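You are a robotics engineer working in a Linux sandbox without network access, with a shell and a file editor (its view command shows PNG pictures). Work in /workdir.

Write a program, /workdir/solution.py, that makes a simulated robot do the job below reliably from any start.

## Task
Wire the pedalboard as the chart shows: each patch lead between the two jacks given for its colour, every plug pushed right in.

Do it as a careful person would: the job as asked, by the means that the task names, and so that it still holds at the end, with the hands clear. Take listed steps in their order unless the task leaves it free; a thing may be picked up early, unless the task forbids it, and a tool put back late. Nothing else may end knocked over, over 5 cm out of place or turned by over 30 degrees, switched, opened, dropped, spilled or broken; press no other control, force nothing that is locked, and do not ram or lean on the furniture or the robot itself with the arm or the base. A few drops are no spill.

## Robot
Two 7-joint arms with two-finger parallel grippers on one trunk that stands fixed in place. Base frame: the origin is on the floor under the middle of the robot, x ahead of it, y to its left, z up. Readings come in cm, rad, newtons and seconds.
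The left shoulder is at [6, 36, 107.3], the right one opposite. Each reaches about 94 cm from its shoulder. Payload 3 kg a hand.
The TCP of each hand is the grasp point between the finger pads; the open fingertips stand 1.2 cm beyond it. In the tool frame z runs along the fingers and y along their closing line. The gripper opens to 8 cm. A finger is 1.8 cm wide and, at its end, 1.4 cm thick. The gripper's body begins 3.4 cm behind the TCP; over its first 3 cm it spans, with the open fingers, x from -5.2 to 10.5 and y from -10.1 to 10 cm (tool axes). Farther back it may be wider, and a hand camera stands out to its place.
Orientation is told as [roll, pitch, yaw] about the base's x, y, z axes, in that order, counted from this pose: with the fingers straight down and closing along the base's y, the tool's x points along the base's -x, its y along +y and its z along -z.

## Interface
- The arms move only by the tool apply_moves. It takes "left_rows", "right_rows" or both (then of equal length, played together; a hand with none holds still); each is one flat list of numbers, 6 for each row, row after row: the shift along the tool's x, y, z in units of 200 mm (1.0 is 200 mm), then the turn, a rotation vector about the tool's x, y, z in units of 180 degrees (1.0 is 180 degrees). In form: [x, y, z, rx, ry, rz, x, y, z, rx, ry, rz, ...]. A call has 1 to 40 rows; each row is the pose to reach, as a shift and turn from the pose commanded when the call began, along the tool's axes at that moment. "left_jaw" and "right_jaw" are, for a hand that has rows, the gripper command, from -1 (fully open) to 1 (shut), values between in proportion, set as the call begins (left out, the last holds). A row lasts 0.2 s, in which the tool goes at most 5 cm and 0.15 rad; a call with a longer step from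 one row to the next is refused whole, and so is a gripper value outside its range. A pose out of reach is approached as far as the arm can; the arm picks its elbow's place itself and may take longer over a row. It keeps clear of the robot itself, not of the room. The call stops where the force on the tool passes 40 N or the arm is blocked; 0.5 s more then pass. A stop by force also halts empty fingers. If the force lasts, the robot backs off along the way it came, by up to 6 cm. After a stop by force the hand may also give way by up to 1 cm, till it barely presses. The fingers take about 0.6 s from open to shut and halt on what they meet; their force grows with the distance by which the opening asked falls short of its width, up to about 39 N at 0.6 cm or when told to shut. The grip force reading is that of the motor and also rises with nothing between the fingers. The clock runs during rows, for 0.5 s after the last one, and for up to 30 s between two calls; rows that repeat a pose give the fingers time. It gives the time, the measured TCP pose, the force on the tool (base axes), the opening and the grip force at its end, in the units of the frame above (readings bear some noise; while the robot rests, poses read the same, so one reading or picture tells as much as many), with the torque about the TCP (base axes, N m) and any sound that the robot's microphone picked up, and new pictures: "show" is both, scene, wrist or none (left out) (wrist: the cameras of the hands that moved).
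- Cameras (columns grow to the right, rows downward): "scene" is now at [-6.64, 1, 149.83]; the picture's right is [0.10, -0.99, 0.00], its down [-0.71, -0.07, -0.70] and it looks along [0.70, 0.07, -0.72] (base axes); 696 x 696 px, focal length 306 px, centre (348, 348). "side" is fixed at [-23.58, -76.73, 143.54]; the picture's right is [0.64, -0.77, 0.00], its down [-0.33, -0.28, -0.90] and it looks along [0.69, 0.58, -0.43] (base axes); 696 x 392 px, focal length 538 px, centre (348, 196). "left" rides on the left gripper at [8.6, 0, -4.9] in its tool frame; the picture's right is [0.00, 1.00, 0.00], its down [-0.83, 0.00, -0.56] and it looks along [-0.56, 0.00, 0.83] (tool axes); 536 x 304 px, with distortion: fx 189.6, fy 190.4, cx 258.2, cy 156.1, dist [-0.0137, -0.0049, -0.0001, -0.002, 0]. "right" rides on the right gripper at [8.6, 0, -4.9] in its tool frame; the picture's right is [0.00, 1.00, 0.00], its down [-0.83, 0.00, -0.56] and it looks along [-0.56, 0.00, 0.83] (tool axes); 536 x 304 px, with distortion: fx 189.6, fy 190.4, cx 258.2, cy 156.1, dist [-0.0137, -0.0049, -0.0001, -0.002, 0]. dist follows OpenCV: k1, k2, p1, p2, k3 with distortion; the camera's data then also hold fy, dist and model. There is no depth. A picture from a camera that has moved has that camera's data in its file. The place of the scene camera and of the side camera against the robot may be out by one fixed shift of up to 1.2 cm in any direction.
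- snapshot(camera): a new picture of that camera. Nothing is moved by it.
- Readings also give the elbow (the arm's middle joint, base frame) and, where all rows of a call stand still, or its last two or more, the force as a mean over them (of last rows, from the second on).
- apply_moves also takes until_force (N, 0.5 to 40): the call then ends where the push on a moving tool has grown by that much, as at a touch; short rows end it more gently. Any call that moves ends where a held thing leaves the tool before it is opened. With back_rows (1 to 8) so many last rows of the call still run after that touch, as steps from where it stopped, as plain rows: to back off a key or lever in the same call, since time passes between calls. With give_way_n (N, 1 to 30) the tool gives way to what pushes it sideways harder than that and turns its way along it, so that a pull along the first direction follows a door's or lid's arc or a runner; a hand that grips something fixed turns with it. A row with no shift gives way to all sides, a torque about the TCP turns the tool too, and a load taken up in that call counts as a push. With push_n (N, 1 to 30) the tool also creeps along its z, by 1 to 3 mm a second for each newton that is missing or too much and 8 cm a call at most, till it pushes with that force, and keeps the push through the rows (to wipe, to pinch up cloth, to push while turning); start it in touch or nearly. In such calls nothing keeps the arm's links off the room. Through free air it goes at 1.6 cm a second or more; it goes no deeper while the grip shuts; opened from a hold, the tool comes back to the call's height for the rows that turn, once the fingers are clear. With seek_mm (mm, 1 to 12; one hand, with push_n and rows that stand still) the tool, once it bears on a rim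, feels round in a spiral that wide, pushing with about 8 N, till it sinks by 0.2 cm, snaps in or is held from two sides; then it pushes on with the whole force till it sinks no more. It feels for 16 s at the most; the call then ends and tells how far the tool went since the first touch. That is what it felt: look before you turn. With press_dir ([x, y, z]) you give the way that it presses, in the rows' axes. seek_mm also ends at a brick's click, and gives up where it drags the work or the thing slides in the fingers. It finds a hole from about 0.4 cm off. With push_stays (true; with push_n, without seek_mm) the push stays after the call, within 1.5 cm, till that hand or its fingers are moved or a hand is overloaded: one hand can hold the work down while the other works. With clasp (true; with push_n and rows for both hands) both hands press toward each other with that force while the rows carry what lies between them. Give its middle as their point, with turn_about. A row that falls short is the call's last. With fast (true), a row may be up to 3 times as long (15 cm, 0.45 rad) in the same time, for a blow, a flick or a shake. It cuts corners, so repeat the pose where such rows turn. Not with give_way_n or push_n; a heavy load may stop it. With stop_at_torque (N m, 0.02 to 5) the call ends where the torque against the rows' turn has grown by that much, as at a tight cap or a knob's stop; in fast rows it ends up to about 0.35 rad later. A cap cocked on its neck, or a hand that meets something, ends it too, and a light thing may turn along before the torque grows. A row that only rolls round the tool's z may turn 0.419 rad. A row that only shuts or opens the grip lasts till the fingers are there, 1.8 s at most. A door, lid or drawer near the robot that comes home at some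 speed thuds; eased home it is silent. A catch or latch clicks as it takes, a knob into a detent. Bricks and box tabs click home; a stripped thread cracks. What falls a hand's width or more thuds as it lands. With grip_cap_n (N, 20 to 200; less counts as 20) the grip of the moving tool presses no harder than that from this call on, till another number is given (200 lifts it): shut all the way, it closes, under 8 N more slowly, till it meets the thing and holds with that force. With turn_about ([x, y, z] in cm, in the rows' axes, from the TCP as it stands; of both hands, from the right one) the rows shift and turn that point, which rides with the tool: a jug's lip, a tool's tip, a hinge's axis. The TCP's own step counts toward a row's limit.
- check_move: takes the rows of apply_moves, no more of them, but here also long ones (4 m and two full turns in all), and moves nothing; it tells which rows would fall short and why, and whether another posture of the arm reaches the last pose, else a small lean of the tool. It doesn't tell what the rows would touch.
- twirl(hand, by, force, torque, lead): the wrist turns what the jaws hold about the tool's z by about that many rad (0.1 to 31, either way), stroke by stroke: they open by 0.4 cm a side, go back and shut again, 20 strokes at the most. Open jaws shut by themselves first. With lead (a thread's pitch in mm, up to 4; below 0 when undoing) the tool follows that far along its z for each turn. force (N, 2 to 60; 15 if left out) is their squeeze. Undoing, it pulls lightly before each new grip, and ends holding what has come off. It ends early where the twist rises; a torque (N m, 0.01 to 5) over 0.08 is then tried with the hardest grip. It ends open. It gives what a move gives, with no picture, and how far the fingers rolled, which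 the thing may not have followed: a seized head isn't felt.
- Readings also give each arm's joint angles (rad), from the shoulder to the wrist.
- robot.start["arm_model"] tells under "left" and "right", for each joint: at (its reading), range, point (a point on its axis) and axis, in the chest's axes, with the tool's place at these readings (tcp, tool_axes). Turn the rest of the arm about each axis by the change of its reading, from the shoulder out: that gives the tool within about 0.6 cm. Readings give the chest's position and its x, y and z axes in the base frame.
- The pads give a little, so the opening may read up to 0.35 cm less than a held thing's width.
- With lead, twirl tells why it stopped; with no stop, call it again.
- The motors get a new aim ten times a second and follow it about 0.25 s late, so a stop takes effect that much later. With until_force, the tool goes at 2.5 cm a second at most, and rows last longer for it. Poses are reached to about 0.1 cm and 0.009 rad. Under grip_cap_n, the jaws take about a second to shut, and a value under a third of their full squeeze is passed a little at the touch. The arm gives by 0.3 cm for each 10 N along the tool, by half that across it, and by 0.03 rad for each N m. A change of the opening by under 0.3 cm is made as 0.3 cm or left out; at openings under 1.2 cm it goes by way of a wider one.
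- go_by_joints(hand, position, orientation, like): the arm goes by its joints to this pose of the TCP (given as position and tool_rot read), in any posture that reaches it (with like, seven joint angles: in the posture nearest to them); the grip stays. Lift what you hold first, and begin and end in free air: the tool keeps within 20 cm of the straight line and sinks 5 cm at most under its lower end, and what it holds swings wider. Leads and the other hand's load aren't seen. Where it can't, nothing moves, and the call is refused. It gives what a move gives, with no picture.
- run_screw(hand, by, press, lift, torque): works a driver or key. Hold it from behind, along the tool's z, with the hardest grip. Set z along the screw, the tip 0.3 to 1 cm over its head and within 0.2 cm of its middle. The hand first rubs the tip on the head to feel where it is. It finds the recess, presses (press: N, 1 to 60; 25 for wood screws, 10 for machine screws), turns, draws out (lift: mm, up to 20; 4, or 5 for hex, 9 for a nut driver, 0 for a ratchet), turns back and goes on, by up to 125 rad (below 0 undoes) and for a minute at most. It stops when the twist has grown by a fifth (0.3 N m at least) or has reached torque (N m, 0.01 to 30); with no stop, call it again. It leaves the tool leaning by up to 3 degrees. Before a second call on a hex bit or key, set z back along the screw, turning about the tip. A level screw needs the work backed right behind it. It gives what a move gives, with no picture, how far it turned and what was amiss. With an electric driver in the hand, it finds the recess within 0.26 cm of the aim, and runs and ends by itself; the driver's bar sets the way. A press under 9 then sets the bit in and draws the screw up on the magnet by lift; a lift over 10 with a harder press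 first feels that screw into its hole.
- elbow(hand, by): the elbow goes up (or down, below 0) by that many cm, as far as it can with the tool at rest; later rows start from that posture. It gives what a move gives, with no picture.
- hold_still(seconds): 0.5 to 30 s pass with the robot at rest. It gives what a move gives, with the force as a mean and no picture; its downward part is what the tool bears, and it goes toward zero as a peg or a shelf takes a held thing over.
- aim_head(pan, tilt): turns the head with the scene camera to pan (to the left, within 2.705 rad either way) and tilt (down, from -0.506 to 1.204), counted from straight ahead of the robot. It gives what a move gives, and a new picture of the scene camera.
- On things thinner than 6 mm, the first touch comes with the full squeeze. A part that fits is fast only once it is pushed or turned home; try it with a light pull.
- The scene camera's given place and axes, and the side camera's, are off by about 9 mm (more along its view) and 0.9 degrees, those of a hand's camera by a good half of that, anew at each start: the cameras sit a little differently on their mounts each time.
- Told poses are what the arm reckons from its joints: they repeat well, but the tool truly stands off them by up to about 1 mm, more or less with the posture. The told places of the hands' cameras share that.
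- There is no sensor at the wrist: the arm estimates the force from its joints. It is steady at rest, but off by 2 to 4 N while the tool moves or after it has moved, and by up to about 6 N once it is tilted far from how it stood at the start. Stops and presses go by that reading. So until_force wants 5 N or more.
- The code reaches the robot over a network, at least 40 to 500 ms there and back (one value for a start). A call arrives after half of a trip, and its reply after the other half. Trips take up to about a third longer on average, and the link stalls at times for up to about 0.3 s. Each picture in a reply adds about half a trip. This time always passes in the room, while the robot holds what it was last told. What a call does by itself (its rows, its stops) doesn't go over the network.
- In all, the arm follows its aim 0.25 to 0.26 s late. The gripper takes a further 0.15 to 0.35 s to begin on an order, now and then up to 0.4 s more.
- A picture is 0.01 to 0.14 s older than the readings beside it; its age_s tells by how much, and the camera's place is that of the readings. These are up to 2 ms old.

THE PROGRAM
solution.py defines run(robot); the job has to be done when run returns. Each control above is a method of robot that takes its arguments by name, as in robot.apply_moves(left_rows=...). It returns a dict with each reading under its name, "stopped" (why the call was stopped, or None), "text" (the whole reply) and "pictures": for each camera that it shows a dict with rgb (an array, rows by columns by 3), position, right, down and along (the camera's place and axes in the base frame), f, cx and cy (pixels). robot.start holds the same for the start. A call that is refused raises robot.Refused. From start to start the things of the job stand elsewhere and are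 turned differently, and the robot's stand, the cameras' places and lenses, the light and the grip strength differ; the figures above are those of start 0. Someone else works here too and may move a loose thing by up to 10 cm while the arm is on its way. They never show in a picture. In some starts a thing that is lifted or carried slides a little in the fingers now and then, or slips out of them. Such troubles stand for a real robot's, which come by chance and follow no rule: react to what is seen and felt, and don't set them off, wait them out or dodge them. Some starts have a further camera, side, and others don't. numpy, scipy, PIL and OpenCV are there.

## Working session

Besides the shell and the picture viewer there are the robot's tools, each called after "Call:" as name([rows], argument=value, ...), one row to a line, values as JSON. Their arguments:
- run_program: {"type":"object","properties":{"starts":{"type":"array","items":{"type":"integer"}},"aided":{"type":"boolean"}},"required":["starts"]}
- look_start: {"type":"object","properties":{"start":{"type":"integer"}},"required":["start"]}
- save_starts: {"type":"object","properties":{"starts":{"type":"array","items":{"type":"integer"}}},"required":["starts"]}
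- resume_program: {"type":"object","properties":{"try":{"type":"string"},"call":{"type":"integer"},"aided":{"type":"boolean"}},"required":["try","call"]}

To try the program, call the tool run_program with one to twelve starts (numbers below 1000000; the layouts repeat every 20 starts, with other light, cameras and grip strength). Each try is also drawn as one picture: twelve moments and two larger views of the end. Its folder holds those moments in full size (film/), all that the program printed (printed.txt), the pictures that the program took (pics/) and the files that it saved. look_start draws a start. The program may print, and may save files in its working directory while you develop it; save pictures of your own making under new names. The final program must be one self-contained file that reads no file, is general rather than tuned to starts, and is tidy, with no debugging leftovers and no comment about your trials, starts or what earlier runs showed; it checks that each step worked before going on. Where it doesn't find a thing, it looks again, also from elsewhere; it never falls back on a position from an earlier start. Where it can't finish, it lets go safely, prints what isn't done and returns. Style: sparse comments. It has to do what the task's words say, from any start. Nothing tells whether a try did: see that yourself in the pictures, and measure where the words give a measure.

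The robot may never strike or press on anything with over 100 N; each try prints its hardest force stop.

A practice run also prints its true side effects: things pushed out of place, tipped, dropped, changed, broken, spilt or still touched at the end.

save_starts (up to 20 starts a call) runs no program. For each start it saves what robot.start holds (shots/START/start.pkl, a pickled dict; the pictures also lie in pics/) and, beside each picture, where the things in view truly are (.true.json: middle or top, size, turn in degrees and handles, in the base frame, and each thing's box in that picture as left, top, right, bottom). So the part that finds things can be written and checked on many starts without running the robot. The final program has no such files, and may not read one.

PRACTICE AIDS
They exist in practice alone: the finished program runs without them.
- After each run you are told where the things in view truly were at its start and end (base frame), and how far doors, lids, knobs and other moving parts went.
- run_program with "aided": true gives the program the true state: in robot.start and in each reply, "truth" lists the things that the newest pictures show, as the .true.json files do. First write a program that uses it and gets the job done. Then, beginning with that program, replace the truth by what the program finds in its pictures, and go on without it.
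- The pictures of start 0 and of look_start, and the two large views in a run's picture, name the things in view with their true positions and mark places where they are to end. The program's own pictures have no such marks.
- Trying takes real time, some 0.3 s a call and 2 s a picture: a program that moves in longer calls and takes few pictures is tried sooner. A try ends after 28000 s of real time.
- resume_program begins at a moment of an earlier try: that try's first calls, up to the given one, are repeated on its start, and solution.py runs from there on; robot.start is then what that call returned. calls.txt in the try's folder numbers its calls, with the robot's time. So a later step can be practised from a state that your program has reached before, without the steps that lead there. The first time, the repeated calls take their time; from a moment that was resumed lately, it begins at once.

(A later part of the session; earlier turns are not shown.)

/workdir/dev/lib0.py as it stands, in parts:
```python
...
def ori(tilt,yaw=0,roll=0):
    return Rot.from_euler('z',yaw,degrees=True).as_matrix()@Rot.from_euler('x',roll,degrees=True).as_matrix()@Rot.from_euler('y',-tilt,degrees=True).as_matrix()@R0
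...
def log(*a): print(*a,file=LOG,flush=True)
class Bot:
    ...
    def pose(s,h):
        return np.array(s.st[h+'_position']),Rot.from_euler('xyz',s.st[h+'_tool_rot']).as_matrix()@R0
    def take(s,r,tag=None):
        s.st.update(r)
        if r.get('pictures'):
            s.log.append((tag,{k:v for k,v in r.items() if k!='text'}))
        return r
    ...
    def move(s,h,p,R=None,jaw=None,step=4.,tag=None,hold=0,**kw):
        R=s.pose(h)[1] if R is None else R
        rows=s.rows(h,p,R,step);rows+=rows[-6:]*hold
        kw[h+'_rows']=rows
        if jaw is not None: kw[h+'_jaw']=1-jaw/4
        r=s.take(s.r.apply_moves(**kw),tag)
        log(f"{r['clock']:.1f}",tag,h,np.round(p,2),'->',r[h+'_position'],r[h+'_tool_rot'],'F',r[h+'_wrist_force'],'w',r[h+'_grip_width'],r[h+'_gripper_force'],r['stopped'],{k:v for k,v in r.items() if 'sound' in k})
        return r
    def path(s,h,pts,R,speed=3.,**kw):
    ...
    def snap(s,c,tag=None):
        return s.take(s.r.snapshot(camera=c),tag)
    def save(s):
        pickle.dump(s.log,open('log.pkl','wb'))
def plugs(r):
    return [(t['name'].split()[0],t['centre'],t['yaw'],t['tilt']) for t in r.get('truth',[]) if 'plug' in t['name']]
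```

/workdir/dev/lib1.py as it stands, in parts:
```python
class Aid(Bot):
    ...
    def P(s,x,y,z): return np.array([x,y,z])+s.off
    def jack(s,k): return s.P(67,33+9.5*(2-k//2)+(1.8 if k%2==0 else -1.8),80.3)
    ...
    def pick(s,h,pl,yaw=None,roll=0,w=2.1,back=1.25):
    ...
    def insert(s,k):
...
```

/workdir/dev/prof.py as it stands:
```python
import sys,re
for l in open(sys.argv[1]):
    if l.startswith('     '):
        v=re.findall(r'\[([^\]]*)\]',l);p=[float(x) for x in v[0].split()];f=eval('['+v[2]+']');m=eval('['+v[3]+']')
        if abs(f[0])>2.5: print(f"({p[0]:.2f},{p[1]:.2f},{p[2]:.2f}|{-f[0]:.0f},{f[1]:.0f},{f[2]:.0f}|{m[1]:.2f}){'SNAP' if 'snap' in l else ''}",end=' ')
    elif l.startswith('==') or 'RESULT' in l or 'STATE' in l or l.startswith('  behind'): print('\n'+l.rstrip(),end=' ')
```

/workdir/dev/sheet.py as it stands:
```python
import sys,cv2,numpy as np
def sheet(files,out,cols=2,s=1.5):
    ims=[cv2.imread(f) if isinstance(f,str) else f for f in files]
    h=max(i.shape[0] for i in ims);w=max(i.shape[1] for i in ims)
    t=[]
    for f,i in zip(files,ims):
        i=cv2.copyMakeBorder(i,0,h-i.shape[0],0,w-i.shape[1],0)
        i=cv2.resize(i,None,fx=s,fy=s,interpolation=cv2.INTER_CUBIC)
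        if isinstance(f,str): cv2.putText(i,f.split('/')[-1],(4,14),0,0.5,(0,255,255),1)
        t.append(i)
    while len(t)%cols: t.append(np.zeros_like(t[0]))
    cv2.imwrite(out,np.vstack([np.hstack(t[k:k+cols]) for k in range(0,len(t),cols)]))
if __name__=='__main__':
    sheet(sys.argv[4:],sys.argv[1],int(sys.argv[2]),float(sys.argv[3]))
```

```bash
cd /workdir; for s in 3 13 1 15 0; do echo; echo "#### $s"; grep JZ runs/013_start$s/log.txt; python dev/prof.py runs/013_start$s/log.txt | sed -E 's/\(-[67][^)]*\)//g; s/\|-?[0-9.]+\)/)/g'; done
```

```text
#### 3
JZ [67.   31.2  81.13] [72.39 -3.65 77.43] [0.005, -0.264, 0.0] 0

== nom (-3.13,0.04,0.02|4,0,1) (-2.56,0.02,-0.00|13,1,4) 
== z+.1 (-3.16,0.01,-0.00|5,1,-2) (-2.58,0.03,0.03|13,1,1)  
== y+ (-3.23,0.04,0.07|7,-2,1) (-2.58,0.03,0.03|14,-2,4) 
== y- (-3.20,-0.04,-0.05|6,3,-0) (-2.79,-0.01,-0.07|18,2,3) 
== yaw+ (-3.29,-0.10,-0.09|8,-0,1) (-2.85,-0.04,-0.07|18,0,4)  
== p+1 (-3.25,0.00,-0.11|9,-0,4) (-2.85,-0.02,-0.08|20,1,6) 
== nom (-3.12,-0.01,-0.04|4,1,2) (-2.58,-0.01,-0.02|13,0,2) 
== z+.2 (-3.12,-0.01,0.08|9,1,3) (-2.76,0.00,0.04|16,1,-0)  
== p-1  (-2.87,-0.66,-0.02|14,-7,-1)SNAP (-2.08,-0.24,-0.03|14,2,-0) (-5.79,-0.22,0.03|-8,2,-5) 
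== z-.1 (-5.79,-0.22,0.02|3,-1,-0) (-3.78,-0.18,-0.13|30,-5,9) (-2.61,-0.13,-0.14|16,-5,3) 
== nom (-3.44,-0.10,-0.07|13,0,0) (-2.64,-0.10,-0.10|13,-2,2)SNAP  
  STATE [([61.3, 31.1, 80.4], 89)] [([66.7, 33.0, 75.4], -90.0)] 
== full (-3.52,-0.10,-0.07|13,-0,2) (-3.11,-0.08,-0.08|15,-2,3) (-2.81,-0.07,-0.08|15,-1,2) (-2.60,-0.10,-0.11|19,-2,3)SNAP 
  STATE [([65.3, 31.0, 80.3], 90)] [([66.7, 33.0, 75.4], -90.0)] 
#### 13
JZ [67.   26.2  81.18] [72.46 -8.62 77.48] [-0.003, -0.264, 0.0] 0

== nom (-2.41,-0.02,-0.02|9,-0,0)  
== z+.1 (-3.09,-0.02,0.02|4,-0,-1) (-2.51,-0.02,0.03|10,-1,1) 
== y+ (-3.06,0.04,0.00|4,-2,1) (-2.44,0.01,0.00|10,-1,1) 
== y- (-3.07,-0.06,-0.03|3,3,-0) (-2.59,-0.04,-0.06|13,4,2) 
== yaw+ (-3.18,-0.09,-0.04|3,-1,-2) (-2.61,-0.09,-0.01|12,-1,0) 
== p+1 (-3.20,-0.04,-0.11|9,1,2) (-2.68,-0.04,-0.05|17,1,5)  
== nom (-3.04,-0.02,0.01|3,1,1) (-2.47,-0.02,0.02|10,0,2) 
== z+.2 (-2.58,-0.04,0.11|10,-0,0)  
== p-1 (-3.13,-0.01,0.09|3,-2,0) (-2.48,-0.02,0.09|9,-0,3)  
== z-.1 (-3.27,-0.04,-0.05|11,-0,2) (-2.68,-0.03,0.03|18,1,6)  
== nom (-3.14,-0.02,0.02|6,3,-0) (-2.54,-0.04,0.04|15,3,4) 
  STATE [([61.6, 31.2, 80.2], 92)] [([66.5, 33.0, 75.4], -90.0)] 
== full (-3.33,-0.01,-0.04|8,2,1) (-3.02,-0.05,-0.01|12,3,4) (-2.73,-0.02,0.02|14,3,6) (-2.43,-0.04,0.04|16,2,2) (-2.10,-0.04,0.06|17,3,4) (-1.77,-0.05,0.05|17,2,6) (-1.48,-0.01,0.05|18,4,7) (-1.26,-0.04,0.07|21,3,5)SNAP 
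  STATE [([66.7, 31.2, 80.3], 91)] [([66.5, 33.0, 75.4], -90.0)] 
#### 1
JZ [67.   21.2  81.11] [ 72.45 -13.55  77.41] [0.002, -0.262, 0.002] 0

== nom (-3.13,-0.06,-0.03|6,-1,0) (-2.67,-0.08,0.00|17,0,4) 
== z+.1 (-3.19,-0.05,0.05|6,-1,-1) (-2.69,-0.04,0.04|14,-1,1) 
== y+ (-3.15,0.00,0.01|7,-5,-0) (-2.70,-0.04,0.03|16,-2,2) 
== y- (-3.11,-0.07,-0.01|7,2,1) (-2.66,-0.06,-0.04|17,4,4) 
== yaw+ (-3.14,-0.09,-0.04|8,-4,0) (-2.86,-0.10,-0.07|24,-2,4) 
== p+1 (-3.17,-0.02,-0.09|7,-1,1) (-2.92,-0.03,-0.11|22,-0,6) 
== nom (-3.11,-0.01,0.00|6,-0,2) (-2.67,-0.03,0.01|17,0,3) 
== z+.2 (-5.47,-0.05,0.17|3,-2,-0) (-3.24,-0.04,0.09|8,0,-1) (-2.83,-0.02,0.03|20,1,-1)  
== p-1  (-2.47,0.04,-0.03|6,4,-2)SNAP (-2.41,0.04,-0.01|26,4,0) (-5.60,0.11,0.05|-8,2,-5) 
== z-.1 (-5.74,0.04,0.03|4,5,0) (-3.38,-0.29,-0.02|15,-1,4) (-2.40,-0.51,-0.04|6,-5,1)  
== nom  (-3.44,-0.53,-0.04|25,-4,6) (-2.21,-0.71,-0.03|9,-8,3) (-5.94,0.01,-0.01|-9,5,2) 
  STATE [([62.3, 31.2, 80.3], 90)] [([68.6, 32.6, 80.1], -94.0)] 
== full (-2.94,-0.42,-0.07|6,-5,2) (-2.94,-0.43,-0.08|16,-4,5) (-2.92,-0.44,-0.08|25,-4,8) 
  STATE [([65.1, 30.8, 80.3], 90)] [([66.7, 33.0, 75.4], -90.0)] 
#### 15
JZ [67.   31.2  81.22] [72.43 -3.66 77.52] [0.005, -0.261, 0.003] 0

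== nom (-3.09,0.03,-0.05|4,3,-0) (-2.50,0.05,-0.05|11,3,1) 
== z+.1 (-3.05,0.01,0.08|3,-1,-1) (-2.69,0.04,0.07|16,-0,2) 
== y+ (-3.10,0.10,0.01|4,-0,2) (-2.50,0.07,-0.02|10,-1,3) 
== y- (-3.14,0.04,-0.01|3,2,1) (-2.45,0.02,0.01|10,2,4) 
== yaw+ (-3.10,-0.02,-0.02|4,2,2) (-2.71,-0.01,-0.04|16,2,5) 
== p+1 (-3.10,0.04,-0.15|6,2,-0) (-2.80,0.06,-0.11|17,2,4) 
== nom (-3.06,0.03,0.01|4,3,0) (-2.43,0.03,-0.03|10,3,4) 
== z+.2 (-3.15,0.04,0.09|5,-2,-1) (-2.72,0.06,0.04|14,-1,1) 
== p-1 (-3.04,0.01,0.07|5,2,2) (-2.49,0.04,0.03|11,2,3) 
== z-.1 (-3.27,0.03,-0.16|7,3,2) (-2.80,0.07,-0.10|16,2,3) 
== nom (-3.05,0.03,-0.08|4,-0,-1) (-2.67,0.04,-0.09|16,3,2) 
  STATE [([61.8, 31.1, 80.4], 90)] [([66.5, 33.0, 75.4], -90.0)] 
== full (-2.85,0.02,-0.02|4,1,2) (-2.70,0.04,-0.02|12,-0,4) (-2.30,0.03,-0.03|9,2,3) (-1.91,0.05,-0.06|10,2,3) (-1.65,0.03,-0.01|10,2,2)SNAP 
  STATE [([66.7, 31.2, 80.3], 90)] [([66.5, 33.0, 75.4], -90.0)] 
#### 0
JZ [67.   26.2  81.11] [72.43 -8.55 77.41] [0.003, -0.263, -0.005] 0

== nom (-3.14,-0.02,0.04|5,-1,2) (-2.75,-0.03,0.01|15,1,4) 
== z+.1 (-3.06,-0.04,0.06|5,-1,-0) (-2.68,-0.04,0.05|18,0,3) 
== y+ (-3.17,0.02,-0.02|6,-2,1) (-2.79,-0.01,-0.01|18,-1,5) 
== y- (-3.18,-0.07,-0.04|8,1,1) (-2.75,-0.06,0.00|20,4,4) 
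== yaw+ (-3.37,-0.10,-0.02|10,0,3) (-2.77,-0.09,0.00|18,2,4) 
== p+1 (-3.42,0.01,-0.12|10,0,1) (-2.77,-0.02,-0.03|16,0,5)  
== nom (-3.34,-0.02,-0.05|9,0,1) (-2.74,-0.06,0.00|16,1,4) 
== z+.2 (-3.26,-0.04,0.12|7,1,-1) (-2.63,-0.04,0.13|12,1,0) 
== p-1 (-3.03,-0.03,0.09|4,0,1) (-2.51,-0.04,0.10|13,3,4) 
== z-.1 (-3.34,-0.02,-0.09|9,-1,3) (-2.64,-0.02,-0.01|12,1,5) 
== nom (-3.22,-0.04,-0.03|10,-2,2) (-2.60,-0.06,0.04|14,1,2) 
  STATE [([61.5, 31.2, 80.2], 92)] [([66.5, 33.0, 75.4], -90.0)] 
== full (-3.30,-0.05,-0.04|6,1,0) (-3.12,-0.09,-0.01|12,2,2) (-2.72,-0.04,0.02|12,1,5) (-2.57,-0.07,0.02|17,3,6) (-2.38,-0.06,0.05|23,3,7) (-2.25,-0.07,0.06|29,3,9) 
  STATE [([65.7, 31.2, 80.3], 91)] [([66.6, 33.0, 75.4], -90.0)] 
```

```bash
cd /workdir; cat > dev/e11.py <<'EOF'
def run(robot):
    h='left';R=ori(15);t0=time.time()
    g=max([p for c,p,_,_ in plugs(robot.start) if c=='green'],key=lambda p:p[1])
    robot.start['truth'].insert(0,{'name':'pedalboard','centre':[round(g[0]-0.9,1),round(g[1]+36.6,1)]})
    b=Aid(robot);P=b.P
    b.move('right',[45,-55,105],ori(0))
    j=b.jack(7)+[0,0,0.84]
    def rel(ds,rots=None,**kw):
        Rc=b.pose(h)[1];rots=rots or [(0,0,0)]*len(ds)
        rows=[float(v) for d,w in zip(ds,rots) for v in np.r_[Rc.T@np.array(d,float)/20,Rc.T@np.array(w,float)/180]]
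        r=b.take(robot.apply_moves(left_rows=rows,**kw))
        log('    ',f"{r['clock']:.1f}",np.round(np.array(r['left_position'])-j,2),r['left_tool_rot'],r['left_wrist_force'],r['left_moment'],r['left_grip_width'],r['left_gripper_force'],r.get('heard') or '',(r['stopped'] or '')[:60])
        return r
    def state():
        r=b.snap('left')
        ps=[(np.array(p),t) for c,p,y,t in plugs(r) if c=='yellow' and p[2]>78]
        log('  STATE',[(np.round(p-b.off,1).tolist(),t) for p,t in ps])
    def F(): return np.array(b.st['left_wrist_force'])
    def regrip(bias):
        f=F()-bias
        rel([(f[0]/33,0,0)]*2,left_jaw=1-1.8/4);rel([(0,0,0)]*3,left_jaw=1)
    def drive(bias,always):
        lift=0;n=0;w=0
        if always: regrip(bias);lift=0.05;w=0.6
        for i in range(14):
            f=F()-bias;load=-f[0]
            if load>17.5:
                n+=1
                if n>2: return False
                log('  regrip');regrip(bias);lift=0.05;w=0.6;f=F()-bias;load=0
            dx=float(np.clip((19-load)/30,0.15,0.4))
            d=np.array([dx,np.clip(f[1]/60,-.06,.06),np.clip(f[2]/50,-.08,.08)+lift+(0.04 if load<7 else 0)])
            r=rel([d*[.5,1,1],d],[(0,w,0)]*2);lift=0;w=0
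            if r.get('heard'): return True
            if r['stopped']: return False
    def reset():
        rel([(-0.3,0,0)]*3,left_jaw=1-2.0/4)
        b.move(h,j+[-2.4,0,0],R,step=1.5)
        b.move(h,j+[-1.65,0,0],R,step=0.4)
        rel([(0,0,0)]*4,left_jaw=1)
        rel([(-0.9*u,0,-0.03) for u in range(1,7)])
    try:
        b.move(h,P(60,10,100),R)
        b.pick(h,(P(73.7,0.2,76.6),0,90),roll=4)
        j[2]=80.3+b.pose(h)[0][2]-76.6;log('JZ',j,b.pose(h)[0],b.st['left_tool_rot'])
        b.path(h,[P(70,0,86),P(60,4,88),j+[-7,0,1],j+[-7,0,0]],R,speed=4)
        for name,dy,dz,dp,dw,al in [('nom',0,.03,0,0,0),('low',.1,-.15,0,0,0),('lowR',.1,-.15,0,0,1),('high',-.1,.15,0,.7,0),('highR',-.1,.15,0,.7,1),('pitch',0,0,1.5,-.5,0),('pitchR',0,0,1.5,-.5,1)]:
            log('==',name)
            Rk=ori(15+dp,dw);o=np.array([0,dy-np.radians(dw)*3.5,dz-np.radians(dp)*3.5])
            b.move(h,j+o+[-6.0,0,0],Rk,step=0.5)
            rel([(0.3,0,0),(0.6,0,0)]);bias=F();log('  bias',bias)
            q,Rm=b.pose(h);d=j+o+[-2.9,0,0]-q;w=np.degrees(Rot.from_matrix(Rk@Rm.T).as_rotvec())
            rel([d*k/5 for k in (1,2,3,4,5)],[w*u for u in (.5,1,1,1,1)])
            ok=drive(bias,al)
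            log('  RESULT',name,ok);state()
            if not ok: break
            reset()
        print(time.time()-t0)
    finally:
        b.save()
EOF
cat > dev/prof.py <<'EOF'
import sys,re
b=[0,0,0]
for l in open(sys.argv[1]):
    if l.startswith('  bias'): b=[float(x) for x in re.findall(r'\[([^\]]*)\]',l)[0].split()];on=1
    elif l.startswith('     '):
        v=re.findall(r'\[([^\]]*)\]',l);p=[float(x) for x in v[0].split()];f=eval('['+v[2]+']');f=[x-y for x,y in zip(f,b)]
        if -4<p[0] and f[0]<-1.5: print(f"({p[0]:.2f},{p[1]:.2f},{p[2]:.2f}|{-f[0]:.0f},{f[1]:.0f},{f[2]:.0f}){'SNAP' if 'snap' in l else ''}".replace('0.','.'),end=' ')
    elif l.startswith('=='): print('\n'+l.rstrip(),end=' ')
    elif 'STATE' in l or 'regrip' in l: print(l.strip(),end=' ')
EOF
cat dev/lib0.py dev/lib1.py dev/e11.py > solution.py; python -m py_compile solution.py
```

```text
(no output)
```

Call:
run_program(starts=[3,13,1,0], aided=true)

```text
start 3: the program ran to its end; ended at 35 s after 23 calls; force stops 0; side effects: rig yellow lead b is still touched; picture: runs/014_start3/film.png
truly, at the start (base frame, cm): red patch lead middle [61.7, -12.5, 76.2]; red jack plug middle [73.7, -10.8, 76.6], turned -90.0 degrees; red jack plug middle [73.7, -14.2, 76.6], turned -90.0 degrees; yellow patch lead middle [61.7, 1.9, 76.2]; yellow jack plug middle [73.7, 3.6, 76.6], turned -90.0 degrees; yellow jack plug middle [73.7, 0.2, 76.6], turned -90.0 degrees; blue patch lead middle [61.7, -26.9, 76.2]; blue jack plug middle [73.7, -25.2, 76.6], turned -90.0 degrees; blue jack plug middle [73.7, -28.6, 76.6], turned -90.0 degrees; green patch lead middle [61.7, -5.3, 76.2]; green jack plug middle [73.7, -3.6, 76.6], turned -90.0 degrees; green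 jack plug middle [73.7, -7.0, 76.6], turned -90.0 degrees; white patch lead middle [61.7, -19.7, 76.2]; white jack plug middle [73.7, -18.0, 76.6], turned -90.0 degrees; white jack plug middle [73.7, -21.4, 76.6], turned -90.0 degrees; pedalboard middle [72.8, 33.0, 80.1], turned -90.0 degrees
truly, at the end (base frame, cm): red patch lead middle [61.7, -12.5, 76.2]; red jack plug middle [73.7, -10.8, 76.6], turned -90.0 degrees; red jack plug middle [73.7, -14.2, 76.6], turned -90.0 degrees; yellow patch lead middle [59.0, 11.5, 77.6]; yellow jack plug middle [72.8, 4.9, 76.6], turned 76.0 degrees; yellow jack plug middle [65.7, 21.7, 80.3], turned -90.0 degrees; blue patch lead middle [61.7, -26.9, 76.2]; blue jack plug middle [73.7, -25.2, 76.6], turned -90.0 degrees; blue jack plug middle [73.7, -28.7, 76.6], turned -90.0 degrees; green patch lead middle [61.7, -5.3, 76.2]; green jack plug middle [73.7, -3.6, 76.6], turned -90.0 degrees; green jack plug middle [73.7, -7.0, 76.6], turned -90.0 degrees; white patch lead middle [61.7, -19.7, 76.2]; white jack plug middle [73.7, -18.0, 76.6], turned -90.0 degrees; white jack plug middle [73.7, -21.4, 76.6], turned -90.0 degrees; wiring board middle [66.5, 33.0, 75.4], turned -90.0 degrees
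147.0135533809662

start 13: the program ran to its end; ended at 42 s after 29 calls; force stops 0; side effects: rig yellow lead b is still touched; picture: runs/014_start13/film.png
truly, at the start (base frame, cm): red patch lead middle [61.7, -17.5, 76.2]; red jack plug middle [73.7, -15.8, 76.6], turned -90.0 degrees; red jack plug middle [73.7, -19.2, 76.6], turned -90.0 degrees; yellow patch lead middle [61.7, -3.1, 76.2]; yellow jack plug middle [73.7, -1.4, 76.6], turned -90.0 degrees; yellow jack plug middle [73.7, -4.8, 76.6], turned -90.0 degrees; blue patch lead middle [61.7, -31.9, 76.2]; blue jack plug middle [73.7, -30.2, 76.6], turned -90.0 degrees; blue jack plug middle [73.7, -33.6, 76.6], turned -90.0 degrees; green patch lead middle [61.7, -10.3, 76.2]; green jack plug middle [73.7, -8.6, 76.6], turned -90.0 degrees; green jack plug middle [73.7, -12.0, 76.6], turned -90.0 degrees; white patch lead middle [61.7, -24.7, 76.2]; white jack plug middle [73.7, -23.0, 76.6], turned -90.0 degrees; white jack plug middle [73.7, -26.4, 76.6], turned -90.0 degrees; pedalboard middle [72.8, 28.0, 80.1], turned -90.0 degrees
truly, at the end (base frame, cm): red patch lead middle [61.7, -17.5, 76.2]; red jack plug middle [73.7, -15.8, 76.6], turned -90.0 degrees; red jack plug middle [73.7, -19.2, 76.6], turned -90.0 degrees; yellow patch lead middle [59.2, 6.6, 77.6]; yellow jack plug middle [72.7, 0.0, 76.6], turned 75.0 degrees; yellow jack plug middle [66.5, 16.7, 80.3], turned -90.0 degrees; blue patch lead middle [61.7, -31.9, 76.2]; blue jack plug middle [73.7, -30.2, 76.6], turned -90.0 degrees; blue jack plug middle [73.7, -33.7, 76.6], turned -90.0 degrees; green patch lead middle [61.7, -10.3, 76.2]; green jack plug middle [73.7, -8.6, 76.6],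 turned -90.0 degrees; green jack plug middle [73.7, -12.0, 76.6], turned -90.0 degrees; white patch lead middle [61.7, -24.7, 76.2]; white jack plug middle [73.7, -23.0, 76.6], turned -90.0 degrees; white jack plug middle [73.7, -26.4, 76.6], turned -90.0 degrees; wiring board middle [66.5, 28.0, 75.4], turned -90.0 degrees
207.85270190238953

start 1: the program ran to its end; ended at 35 s after 25 calls; force stops 0; side effects: rig yellow lead b is still touched; picture: runs/014_start1/film.png
truly, at the start (base frame, cm): red patch lead middle [61.7, -22.5, 76.2]; red jack plug middle [73.7, -20.8, 76.6], turned -90.0 degrees; red jack plug middle [73.7, -24.2, 76.6], turned -90.0 degrees; yellow patch lead middle [61.7, -8.1, 76.2]; yellow jack plug middle [73.7, -6.4, 76.6], turned -90.0 degrees; yellow jack plug middle [73.7, -9.8, 76.6], turned -90.0 degrees; blue patch lead middle [61.7, -36.9, 76.2]; blue jack plug middle [73.7, -35.2, 76.6], turned -90.0 degrees; blue jack plug middle [73.7, -38.6, 76.6], turned -90.0 degrees; green patch lead middle [61.7, -15.3, 76.2]; green jack plug middle [73.7, -13.6, 76.6], turned -90.0 degrees; green jack plug middle [73.7, -17.0, 76.6], turned -90.0 degrees; white patch lead middle [61.7, -29.7, 76.2]; white jack plug middle [73.7, -28.0, 76.6], turned -90.0 degrees; white jack plug middle [73.7, -31.4, 76.6], turned -90.0 degrees; pedalboard middle [72.8, 23.0, 80.1], turned -90.0 degrees
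truly, at the end (base frame, cm): red patch lead middle [61.7, -22.5, 76.2]; red jack plug middle [73.8, -20.8, 76.6], turned -90.0 degrees; red jack plug middle [73.8, -24.2, 76.6], turned -90.0 degrees; yellow patch lead middle [59.1, 1.5, 77.6]; yellow jack plug middle [72.8, -5.0, 76.6], turned 74.0 degrees; yellow jack plug middle [66.1, 11.6, 80.3], turned -90.0 degrees; blue patch lead middle [61.7, -36.9, 76.2]; blue jack plug middle [73.8, -35.2, 76.6], turned -90.0 degrees; blue jack plug middle [73.8, -38.7, 76.6], turned -90.0 degrees; green patch lead middle [61.7, -15.3, 76.2]; green jack plug middle [73.8, -13.6, 76.6], turned -90.0 degrees; green jack plug middle [73.8, -17.0, 76.6], turned -90.0 degrees; white patch lead middle [61.7, -29.7, 76.2]; white jack plug middle [73.8, -28.0, 76.6], turned -90.0 degrees; white jack plug middle [73.8, -31.4, 76.6], turned -90.0 degrees; wiring board middle [66.5, 23.0, 75.4], turned -90.0 degrees
167.2130913734436

start 0: the program ran to its end; ended at 219 s after 137 calls; force stops 0; side effects: rig yellow lead b is still touched; picture: runs/014_start0/film.png
truly, at the start (base frame, cm): red patch lead middle [61.7, -17.5, 76.2]; red jack plug middle [73.7, -15.8, 76.6], turned -90.0 degrees; red jack plug middle [73.7, -19.3, 76.6], turned -90.0 degrees; yellow patch lead middle [61.7, -3.1, 76.2]; yellow jack plug middle [73.7, -1.4, 76.6], turned -90.0 degrees; yellow jack plug middle [73.7, -4.9, 76.6], turned -90.0 degrees; blue patch lead middle [61.7, -32.0, 76.2]; blue jack plug middle [73.7, -30.2, 76.6], turned -90.0 degrees; blue jack plug middle [73.7, -33.7, 76.6], turned -90.0 degrees; green patch lead middle [61.7, -10.3, 76.2]; green jack plug middle [73.7, -8.6, 76.6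], turned -90.0 degrees; green jack plug middle [73.7, -12.1, 76.6], turned -90.0 degrees; white patch lead middle [61.7, -24.7, 76.2]; white jack plug middle [73.7, -23.0, 76.6], turned -90.0 degrees; white jack plug middle [73.7, -26.5, 76.6], turned -90.0 degrees; lead board middle [65.3, -17.5, 75.4], turned -90.0 degrees
truly, at the end (base frame, cm): red patch lead middle [61.7, -17.5, 76.2]; red jack plug middle [73.7, -15.8, 76.6], turned -90.0 degrees; red jack plug middle [73.7, -19.3, 76.6], turned -90.0 degrees; yellow patch lead middle [57.7, 6.1, 77.6]; yellow jack plug middle [72.9, -0.1, 76.6], turned 73.0 degrees; yellow jack plug middle [61.6, 16.7, 80.3], turned -90.0 degrees; blue patch lead middle [61.7, -32.0, 76.2]; blue jack plug middle [73.7, -30.2, 76.6], turned -90.0 degrees; blue jack plug middle [73.7, -33.7, 76.6], turned -90.0 degrees; green patch lead middle [61.7, -10.3, 76.2]; green jack plug middle [73.7, -8.6, 76.6], turned -90.0 degrees; green jack plug middle [73.7, -12.1, 76.6], turned -90.0 degrees; white patch lead middle [61.7, -24.7, 76.2]; white jack plug middle [73.7, -23.0, 76.6], turned -90.0 degrees; white jack plug middle [73.7, -26.5, 76.6], turned -90.0 degrees; wiring board middle [66.6, 28.0, 75.4], turned -90.0 degrees
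1095.4799666404724
```

```bash
cd /workdir; for s in 3 13 1 0; do echo; echo "#### $s"; grep JZ runs/014_start$s/log.txt; python dev/prof.py runs/014_start$s/log.txt; done; sed -n '9,40p' runs/014_start13/log.txt | cut -c1-130
```

```text
#### 3
JZ [67.   21.7  81.15] [72.42  0.19 77.45] [0.066, -0.26, -0.019]

== nom (-3.01,.04,-.01|7,2,2) (-2.87,.05,-.01|12,-0,2) (-2.79,.05,.00|18,1,4) regrip (-2.75,.04,.15|10,1,2) (-2.75,.06,.17|17,2,3) (-2.66,.07,.16|21,2,4) regrip (-2.55,.06,.28|12,2,0) (-2.54,.05,.28|18,2,2) (-2.53,.06,.28|20,0,3) STATE [([65.7, 21.7, 80.3], 89)] 
#### 13
JZ [67.   16.7  81.18] [72.45 -4.88 77.48] [0.075, -0.265, -0.022]

== nom (-3.07,-.05,.01|6,2,2) (-2.80,-.07,.05|11,1,2) (-2.71,-.07,.06|15,2,3) (-2.66,-.04,.08|16,-1,2) (-2.58,-.04,.07|19,1,2) regrip (-2.50,-.01,.28|11,2,2) (-2.49,-.01,.29|16,3,3) (-2.43,-.02,.27|20,2,2) regrip (-2.32,-.02,.47|9,1,2) (-2.19,-.02,.39|16,0,3) (-2.07,-.04,.41|16,0,2) (-1.92,-.02,.40|16,0,1) (-1.76,-.02,.40|16,0,2) (-1.64,-.01,.42|16,1,2) (-1.51,-.04,.44|17,0,2) STATE [([66.5, 21.7, 80.3], 90)] 
#### 1
JZ [67.   11.7  81.14] [72.44 -9.84 77.44] [0.068, -0.264, -0.014]

== nom (-3.07,-.04,.01|6,-3,1) (-2.81,-.04,.01|10,0,1) (-2.71,-.06,.04|16,-0,2) (-2.63,-.06,.02|19,1,4) regrip (-2.61,-.07,.21|8,2,3) (-2.59,-.08,.21|17,2,5) (-2.49,-.08,.23|18,0,3) regrip (-2.30,-.07,.40|10,-1,2) (-2.22,-.09,.37|17,1,3) (-2.04,-.14,.37|16,-0,1) (-1.93,-.16,.39|18,0,1) STATE [([66.1, 21.6, 80.3], 89)] 
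#### 0
JZ [67.   16.7  81.12] [72.47 -4.76 77.42] [0.071, -0.262, -0.016]

== nom (-2.94,-.05,.04|5,-2,1) (-2.79,-.05,.06|10,-2,1) (-2.64,-.06,.05|15,1,2) (-2.36,-.05,.04|12,1,2) (-2.22,-.06,.07|12,-0,1) (-1.99,-.06,.07|13,1,0) (-1.78,-.06,.05|13,-2,0) (-1.58,-.05,.05|14,1,0)SNAP STATE [([66.7, 21.7, 80.3], 89)] (-1.76,.00,-.04|2,-0,1) 
== low (-3.15,-.01,-.18|8,-0,2) (-2.96,-.04,-.15|14,1,1) (-2.83,-.04,-.13|15,1,1) (-2.78,-.02,-.12|16,0,1) (-2.69,-.04,-.13|20,0,2) regrip (-2.69,.00,-.01|2,-2,0) (-2.68,-.04,.03|13,2,2) (-2.47,.00,.03|12,-1,1) (-2.18,-.03,.03|10,0,1) (-1.96,-.04,.04|11,0,2) (-1.70,-.06,.03|11,0,0)SNAP STATE [([66.7, 21.7, 80.3], 89)] 
== lowR (-3.14,-.01,-.17|7,0,2) (-2.86,-.02,-.09|2,-1,0) (-2.69,-.02,-.09|10,0,1) (-2.40,-.01,-.08|11,0,-0) (-2.12,-.02,-.07|11,0,-1) (-1.86,-.03,-.07|11,-0,-0) (-1.57,-.05,-.07|12,-0,-0)SNAP STATE [([66.8, 21.7, 80.3], 90)] 
== high (-3.05,-.11,.07|8,2,0) (-2.95,-.10,.08|16,3,1) (-2.81,-.09,.01|14,2,-0) (-2.69,-.09,.04|15,0,-1) (-2.63,-.08,.05|17,1,-0) (-2.31,-.11,.04|14,1,-0) (-2.20,-.11,.01|14,2,-1) (-1.91,-.11,.02|11,-0,-1) (-1.68,-.07,.01|11,-0,-1)SNAP STATE [([66.8, 21.6, 80.3], 89)] 
== highR (-3.12,-.15,.09|8,-0,-1) (-2.84,-.16,.21|5,1,1) (-2.66,-.13,.22|10,0,1) (-2.54,-.14,.24|16,1,2) (-2.46,-.14,.24|19,2,2) regrip (-2.45,-.14,.36|12,2,1) (-2.27,-.15,.33|12,-0,0) (-2.02,-.13,.33|12,0,1) (-1.76,-.13,.33|12,1,0) (-1.57,-.12,.33|12,1,-1)SNAP STATE [([66.8, 21.6, 80.3], 90)] 
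== pitch (-3.16,-.04,-.14|5,-0,0) (-2.83,-.03,-.14|6,1,-1) (-2.65,-.05,-.10|14,2,2) (-2.60,-.05,-.09|16,1,2) (-2.48,-.08,-.09|18,-0,1) regrip (-2.32,-.02,.15|9,1,2) (-2.14,-.05,.14|12,0,1) (-1.86,-.03,.14|11,0,1) (-1.65,-.04,.15|12,1,1) (-1.48,-.04,.15|14,0,-0) (-1.31,-.04,.16|13,-0,-1)SNAP STATE [([67.0, 21.6, 80.3], 90)] 
== pitchR (-3.13,-.04,-.15|5,0,1) (-2.93,-.01,-.07|4,1,1) (-2.74,-.03,-.07|11,1,1) (-2.42,-.05,-.07|11,1,1) (-2.14,-.04,-.06|11,1,1) (-1.93,-.03,-.05|12,1,1) (-1.72,-.05,-.05|13,1,1)SNAP STATE [([67.0, 21.6, 80.3], 90)] == nom
16.3 None left [61.   16.7  81.21] -> [61.05, 16.66, 81.26] [-0.005, -0.265, 0.003] F [-0.6, 0.3, -1.7] w 1.27 36.2 None {}
     17.4 [-5.33  0.03  0.04] [-0.003, -0.264, 0.003] [-0.5, -1.4, -2.4] [0.23, -0.1, 0.15] 1.27 35.8  
  bias [-0.5 -1.4 -2.4]
     19.2 [-3.07 -0.05  0.01] [-0.003, -0.262, 0.003] [-6.8, 0.9, -0.1] [-0.11, -0.15, 0.16] 1.27 35.8  
     20.3 [-2.8  -0.07  0.05] [-0.002, -0.258, 0.002] [-11.1, -0.2, -0.3] [-0.04, -0.05, 0.11] 1.27 35.9  
     21.5 [-2.71 -0.07  0.06] [-0.002, -0.257, 0.002] [-15.5, 0.2, 0.9] [-0.04, 0.01, 0.12] 1.27 36.2  
     22.6 [-2.66 -0.04  0.08] [0.002, -0.253, -0.005] [-17.0, -2.2, -0.5] [-0.05, 0.09, -0.02] 1.27 35.4  
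     23.9 [-2.58 -0.04  0.07] [0.003, -0.251, -0.003] [-19.8, -0.7, 0.0] [-0.05, 0.1, 0.07] 1.27 36.7  
  regrip
     25.5 [-2.52  0.06  0.26] [0.004, -0.26, -0.003] [0.0, 0.4, -1.8] [-0.1, -0.01, -0.05] 1.77 0.0  
     27.2 [-2.51  0.    0.28] [0.004, -0.26, -0.005] [-0.1, -2.2, -2.0] [-0.1, 0.02, -0.12] 1.25 35.7  
     28.4 [-2.5  -0.01  0.28] [0.003, -0.248, -0.007] [-11.4, 0.6, -0.9] [-0.19, -0.15, -0.02] 1.25 36.3  
     29.6 [-2.49 -0.01  0.29] [0.005, -0.244, -0.007] [-17.0, 1.4, 0.7] [-0.17, -0.04, 0.0] 1.25 35.8  
     30.7 [-2.43 -0.02  0.27] [0.005, -0.239, -0.009] [-20.6, 0.4, 0.0] [-0.23, 0.05, 0.03] 1.25 36.0  
  regrip
     32.4 [-2.3   0.14  0.47] [-0.004, -0.25, 0.002] [0.4, 0.2, -2.4] [-0.1, -0.01, 0.01] 1.77 0.2  
     34.0 [-2.34 -0.02  0.46] [-0.005, -0.25, -0.002] [0.8, -1.4, -1.4] [-0.21, 0.22, -0.06] 1.25 36.4  
     35.2 [-2.32 -0.02  0.47] [0.005, -0.232, -0.007] [-9.2, -0.4, -0.3] [-0.2, 0.3, 0.07] 1.25 36.5  
     36.4 [-2.19 -0.02  0.39] [0.007, -0.225, -0.008] [-16.5, -1.4, 0.3] [-0.15, 0.38, 0.05] 1.25 35.2  
     37.5 [-2.07 -0.04  0.41] [0.005, -0.225, -0.007] [-16.9, -1.1, -0.8] [-0.13, 0.28, 0.08] 1.25 35.5  
     38.6 [-1.92 -0.02  0.4 ] [0.005, -0.224, -0.007] [-16.7, -1.4, -1.1] [-0.15, 0.29, 0.06] 1.25 37.0  
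     39.8 [-1.76 -0.02  0.4 ] [0.005, -0.224, -0.007] [-16.4, -1.1, -0.8] [-0.15, 0.31, 0.04] 1.25 36.1  
     40.9 [-1.64 -0.01  0.42] [0.005, -0.224, -0.007] [-16.2, -0.7, -0.6] [-0.21, 0.26, 0.05] 1.25 35.7  
     42.0 [-1.51 -0.04  0.44] [0.007, -0.224, -0.007] [-17.2, -1.0, -0.9] [-0.24, 0.29, -0.03] 1.25 36.0  
  RESULT nom None
  STATE [([66.5, 21.7, 80.3], 90)]
```

```bash
cd /workdir; cat > dev/e12.py <<'EOF'
def run(robot):
    h='left';R=ori(15)
    b=Aid(robot);P=b.P
    b.move('right',[45,-55,105],ori(0))
    j=b.jack(0)+[0,0,0.84]
    b.move(h,P(60,10,100),R)
    b.pick(h,(P(73.7,0.2,76.6),0,90),roll=4)
    j[2]=80.33+b.pose(h)[0][2]-76.6
    b.path(h,[P(70,0,86),P(60,4,92),P(60,25,98),P(58,45,95),j+[-7,0,1],j+[-6.6,0,0]],R,speed=4)
    b.move(h,j+[-6,0,0],R,step=0.3)
    b.move(h,j+[-5.2,0,0],R,step=0.3)
    r=b.move(h,j+[-4.2,0,0],R,step=0.3,show='both')
    print(j,r['left_position'],r['left_wrist_force'])
    robot.snapshot(camera='side')
EOF
cat dev/lib0.py dev/lib1.py dev/e12.py > solution.py; python -m py_compile solution.py
```

```text
(no output)
```

Call:
run_program(starts=[3], aided=true)

```text
start 3: the program ran to its end; ended at 22 s after 11 calls; force stops 0; side effects: rig yellow lead b is still touched; picture: runs/015_start3/film.png
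truly, at the start (base frame, cm): red patch lead middle [61.7, -12.5, 76.2]; red jack plug middle [73.7, -10.8, 76.6], turned -90.0 degrees; red jack plug middle [73.7, -14.2, 76.6], turned -90.0 degrees; yellow patch lead middle [61.7, 1.9, 76.2]; yellow jack plug middle [73.7, 3.6, 76.6], turned -90.0 degrees; yellow jack plug middle [73.7, 0.2, 76.6], turned -90.0 degrees; blue patch lead middle [61.7, -26.9, 76.2]; blue jack plug middle [73.7, -25.2, 76.6], turned -90.0 degrees; blue jack plug middle [73.7, -28.6, 76.6], turned -90.0 degrees; green patch lead middle [61.7, -5.3, 76.2]; green jack plug middle [73.7, -3.6, 76.6], turned -90.0 degrees; green jack plug middle [73.7, -7.0, 76.6], turned -90.0 degrees; white patch lead middle [61.7, -19.7, 76.2]; white jack plug middle [73.7, -18.0, 76.6], turned -90.0 degrees; white jack plug middle [73.7, -21.4, 76.6], turned -90.0 degrees; pedalboard middle [72.8, 33.0, 80.1], turned -90.0 degrees
truly, at the end (base frame, cm): red patch lead middle [61.7, -12.5, 76.2]; red jack plug middle [73.7, -10.8, 76.6], turned -90.0 degrees; red jack plug middle [73.7, -14.2, 76.6], turned -90.0 degrees; yellow patch lead middle [59.4, 39.9, 77.3]; yellow jack plug middle [62.6, 20.1, 76.6], turned -159.0 degrees; yellow jack plug middle [64.1, 53.8, 80.3], turned -90.0 degrees; blue patch lead middle [61.7, -26.9, 76.2]; blue jack plug middle [73.7, -25.2, 76.6], turned -90.0 degrees; blue jack plug middle [73.7, -28.7, 76.6], turned -90.0 degrees; green patch lead middle [61.7, -5.3, 76.2]; green jack plug middle [73.7, -3.6, 76.6], turned -90.0 degrees; green jack plug middle [73.7, -7.0, 76.6], turned -90.0 degrees; white patch lead middle [61.7, -19.7, 76.2]; white jack plug middle [73.7, -18.0, 76.6], turned -90.0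 degrees; white jack plug middle [73.7, -21.4, 76.6], turned -90.0 degrees; wiring board middle [66.5, 33.0, 75.4], turned -90.0 degrees
[67.   53.8  81.18] [62.79, 53.85, 81.14] [-0.3, -0.8, 0.5]
```

```bash
cd /workdir; cat > dev/e13.py <<'EOF'
def run(robot):
    h='left';b=Bot(robot);j=np.array([67,53.8,81.18])
    def rel(ds,**kw):
        Rc=b.pose(h)[1]
        rows=[float(v) for d in ds for v in np.r_[Rc.T@np.array(d,float)/20,0,0,0]]
        r=b.take(robot.apply_moves(left_rows=rows,**kw))
        print(f"{r['clock']:.1f}",np.round(np.array(r['left_position'])-j,2),r['left_tool_rot'],r['left_wrist_force'],r['left_grip_width'],r.get('heard') or '',(r['stopped'] or ''))
    rel(ROWS,fast=FAST)
    r=b.snap('left');print([(p,y,t) for c,p,y,t in plugs(r) if c=='yellow' and p[2]>78])
EOF
(cat dev/lib0.py dev/lib1.py dev/e13.py; echo "ROWS=[(4,0,0.1)];FAST=False") > solution.py
```

```text
(no output)
```

Call:
resume_program(try="015_start3", call=10, aided=true)

```text
start 3: the program ran to its end; ended at 23 s after 2 calls; force stops 0; side effects: rig yellow lead b is still touched; picture: runs/016_start3/film.png
truly, at the start (base frame, cm): red patch lead middle [61.7, -12.5, 76.2]; red jack plug middle [73.7, -10.8, 76.6], turned -90.0 degrees; red jack plug middle [73.7, -14.2, 76.6], turned -90.0 degrees; yellow patch lead middle [61.7, 1.9, 76.2]; yellow jack plug middle [73.7, 3.6, 76.6], turned -90.0 degrees; yellow jack plug middle [73.7, 0.2, 76.6], turned -90.0 degrees; blue patch lead middle [61.7, -26.9, 76.2]; blue jack plug middle [73.7, -25.2, 76.6], turned -90.0 degrees; blue jack plug middle [73.7, -28.6, 76.6], turned -90.0 degrees; green patch lead middle [61.7, -5.3, 76.2]; green jack plug middle [73.7, -3.6, 76.6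], turned -90.0 degrees; green jack plug middle [73.7, -7.0, 76.6], turned -90.0 degrees; white patch lead middle [61.7, -19.7, 76.2]; white jack plug middle [73.7, -18.0, 76.6], turned -90.0 degrees; white jack plug middle [73.7, -21.4, 76.6], turned -90.0 degrees; pedalboard middle [72.8, 33.0, 80.1], turned -90.0 degrees
truly, at the end (base frame, cm): red patch lead middle [61.7, -12.5, 76.2]; red jack plug middle [73.7, -10.8, 76.6], turned -90.0 degrees; red jack plug middle [73.7, -14.2, 76.6], turned -90.0 degrees; yellow patch lead middle [60.9, 40.0, 77.3]; yellow jack plug middle [62.6, 20.1, 76.6], turned -159.0 degrees; yellow jack plug middle [67.6, 54.0, 80.3], turned -91.0 degrees; blue patch lead middle [61.7, -26.9, 76.2]; blue jack plug middle [73.7, -25.2, 76.6], turned -90.0 degrees; blue jack plug middle [73.7, -28.7, 76.6], turned -90.0 degrees; green patch lead middle [61.7, -5.3, 76.2]; green jack plug middle [73.7, -3.6, 76.6], turned -90.0 degrees; green jack plug middle [73.7, -7.0, 76.6], turned -90.0 degrees; white patch lead middle [61.7, -19.7, 76.2]; white jack plug middle [73.7, -18.0, 76.6], turned -90.0 degrees; white jack plug middle [73.7, -21.4, 76.6], turned -90.0 degrees; label cassette middle [87.0, 57.0, 77.4], turned -90.0 degrees
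22.9 [-0.57  0.3  -0.11] [0.004, -0.248, -0.007] [-11.6, 5.4, -0.3] 1.27  
[([67.6, 54.0, 80.3], -91.0, 90)]
```

```bash
cd /workdir; cat >> dev/e13.py <<'EOF'
    for c in ('scene','side'):
        r=b.snap(c);print([(t['name'],t['centre'],t['yaw']) for t in r['truth'] if 'board' in t['name']])
EOF
(cat dev/lib0.py dev/lib1.py dev/e13.py; echo "ROWS=[(6,0,0.1),(3.6,0,0.1),(3.6,0,0.1)];FAST=True") > solution.py
```

```text
(no output)
```

Call:
resume_program(try="015_start3", call=10, aided=true)

```text
start 3: the program ran to its end; ended at 24 s after 4 calls; force stops 0; side effects: rig yellow lead b is still touched; picture: runs/017_start3/film.png
truly, at the start (base frame, cm): red patch lead middle [61.7, -12.5, 76.2]; red jack plug middle [73.7, -10.8, 76.6], turned -90.0 degrees; red jack plug middle [73.7, -14.2, 76.6], turned -90.0 degrees; yellow patch lead middle [61.7, 1.9, 76.2]; yellow jack plug middle [73.7, 3.6, 76.6], turned -90.0 degrees; yellow jack plug middle [73.7, 0.2, 76.6], turned -90.0 degrees; blue patch lead middle [61.7, -26.9, 76.2]; blue jack plug middle [73.7, -25.2, 76.6], turned -90.0 degrees; blue jack plug middle [73.7, -28.6, 76.6], turned -90.0 degrees; green patch lead middle [61.7, -5.3, 76.2]; green jack plug middle [73.7, -3.6, 76.6], turned -90.0 degrees; green jack plug middle [73.7, -7.0, 76.6], turned -90.0 degrees; white patch lead middle [61.7, -19.7, 76.2]; white jack plug middle [73.7, -18.0, 76.6], turned -90.0 degrees; white jack plug middle [73.7, -21.4, 76.6], turned -90.0 degrees; pedalboard middle [72.8, 33.0, 80.1], turned -90.0 degrees
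truly, at the end (base frame, cm): red patch lead middle [61.7, -12.5, 76.2]; red jack plug middle [73.7, -10.8, 76.6], turned -90.0 degrees; red jack plug middle [73.7, -14.2, 76.6], turned -90.0 degrees; yellow patch lead middle [61.0, 39.8, 77.3]; yellow jack plug middle [62.6, 20.2, 76.6], turned -158.0 degrees; yellow jack plug middle [67.5, 53.7, 80.3], turned -91.0 degrees; blue patch lead middle [61.7, -26.9, 76.2]; blue jack plug middle [73.7, -25.2, 76.6], turned -90.0 degrees; blue jack plug middle [73.7, -28.7, 76.6], turned -90.0 degrees; green patch lead middle [61.7, -5.3, 76.2]; green jack plug middle [73.7, -3.6, 76.6], turned -90.0 degrees; green jack plug middle [73.7, -7.0, 76.6], turned -90.0 degrees; white patch lead middle [61.7, -19.7, 76.2]; white jack plug middle [73.7, -18.0, 76.6], turned -90.0 degrees; white jack plug middle [73.7, -21.4, 76.6], turned -90.0 degrees; label cassette middle [87.0, 57.0, 77.4], turned -90.0 degrees
23.4 [-0.56  0.01 -0.12] [0.005, -0.258, -0.007] [5.1, 0.8, -4.0] 1.27  
[([67.5, 53.7, 80.3], -91.0, 90)]
[]
[]
```

```bash
cd /workdir; ls runs/017_start3/pics runs/016_start3/pics;  python -c "
import sys,glob;sys.path.insert(0,'dev')
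from sheet import sheet
sheet([glob.glob('runs/015_start3/pics/01*_left.png')[0],sorted(glob.glob('runs/016_start3/pics/*_left.png'))[-1],sorted(glob.glob('runs/017_start3/pics/*_left.png'))[-1],sorted(glob.glob('runs/017_start3/pics/*_side.png'))[-1]],'v/a.png',2,1.3)"
```

```text
runs/016_start3/pics:
014_left.json
014_left.png
014_scene.json
014_scene.png
016_left.json
016_left.png

runs/017_start3/pics:
015_left.json
015_left.png
015_scene.json
015_scene.png
017_left.json
017_left.png
018_scene.json
018_scene.png
019_side.json
019_side.png
```

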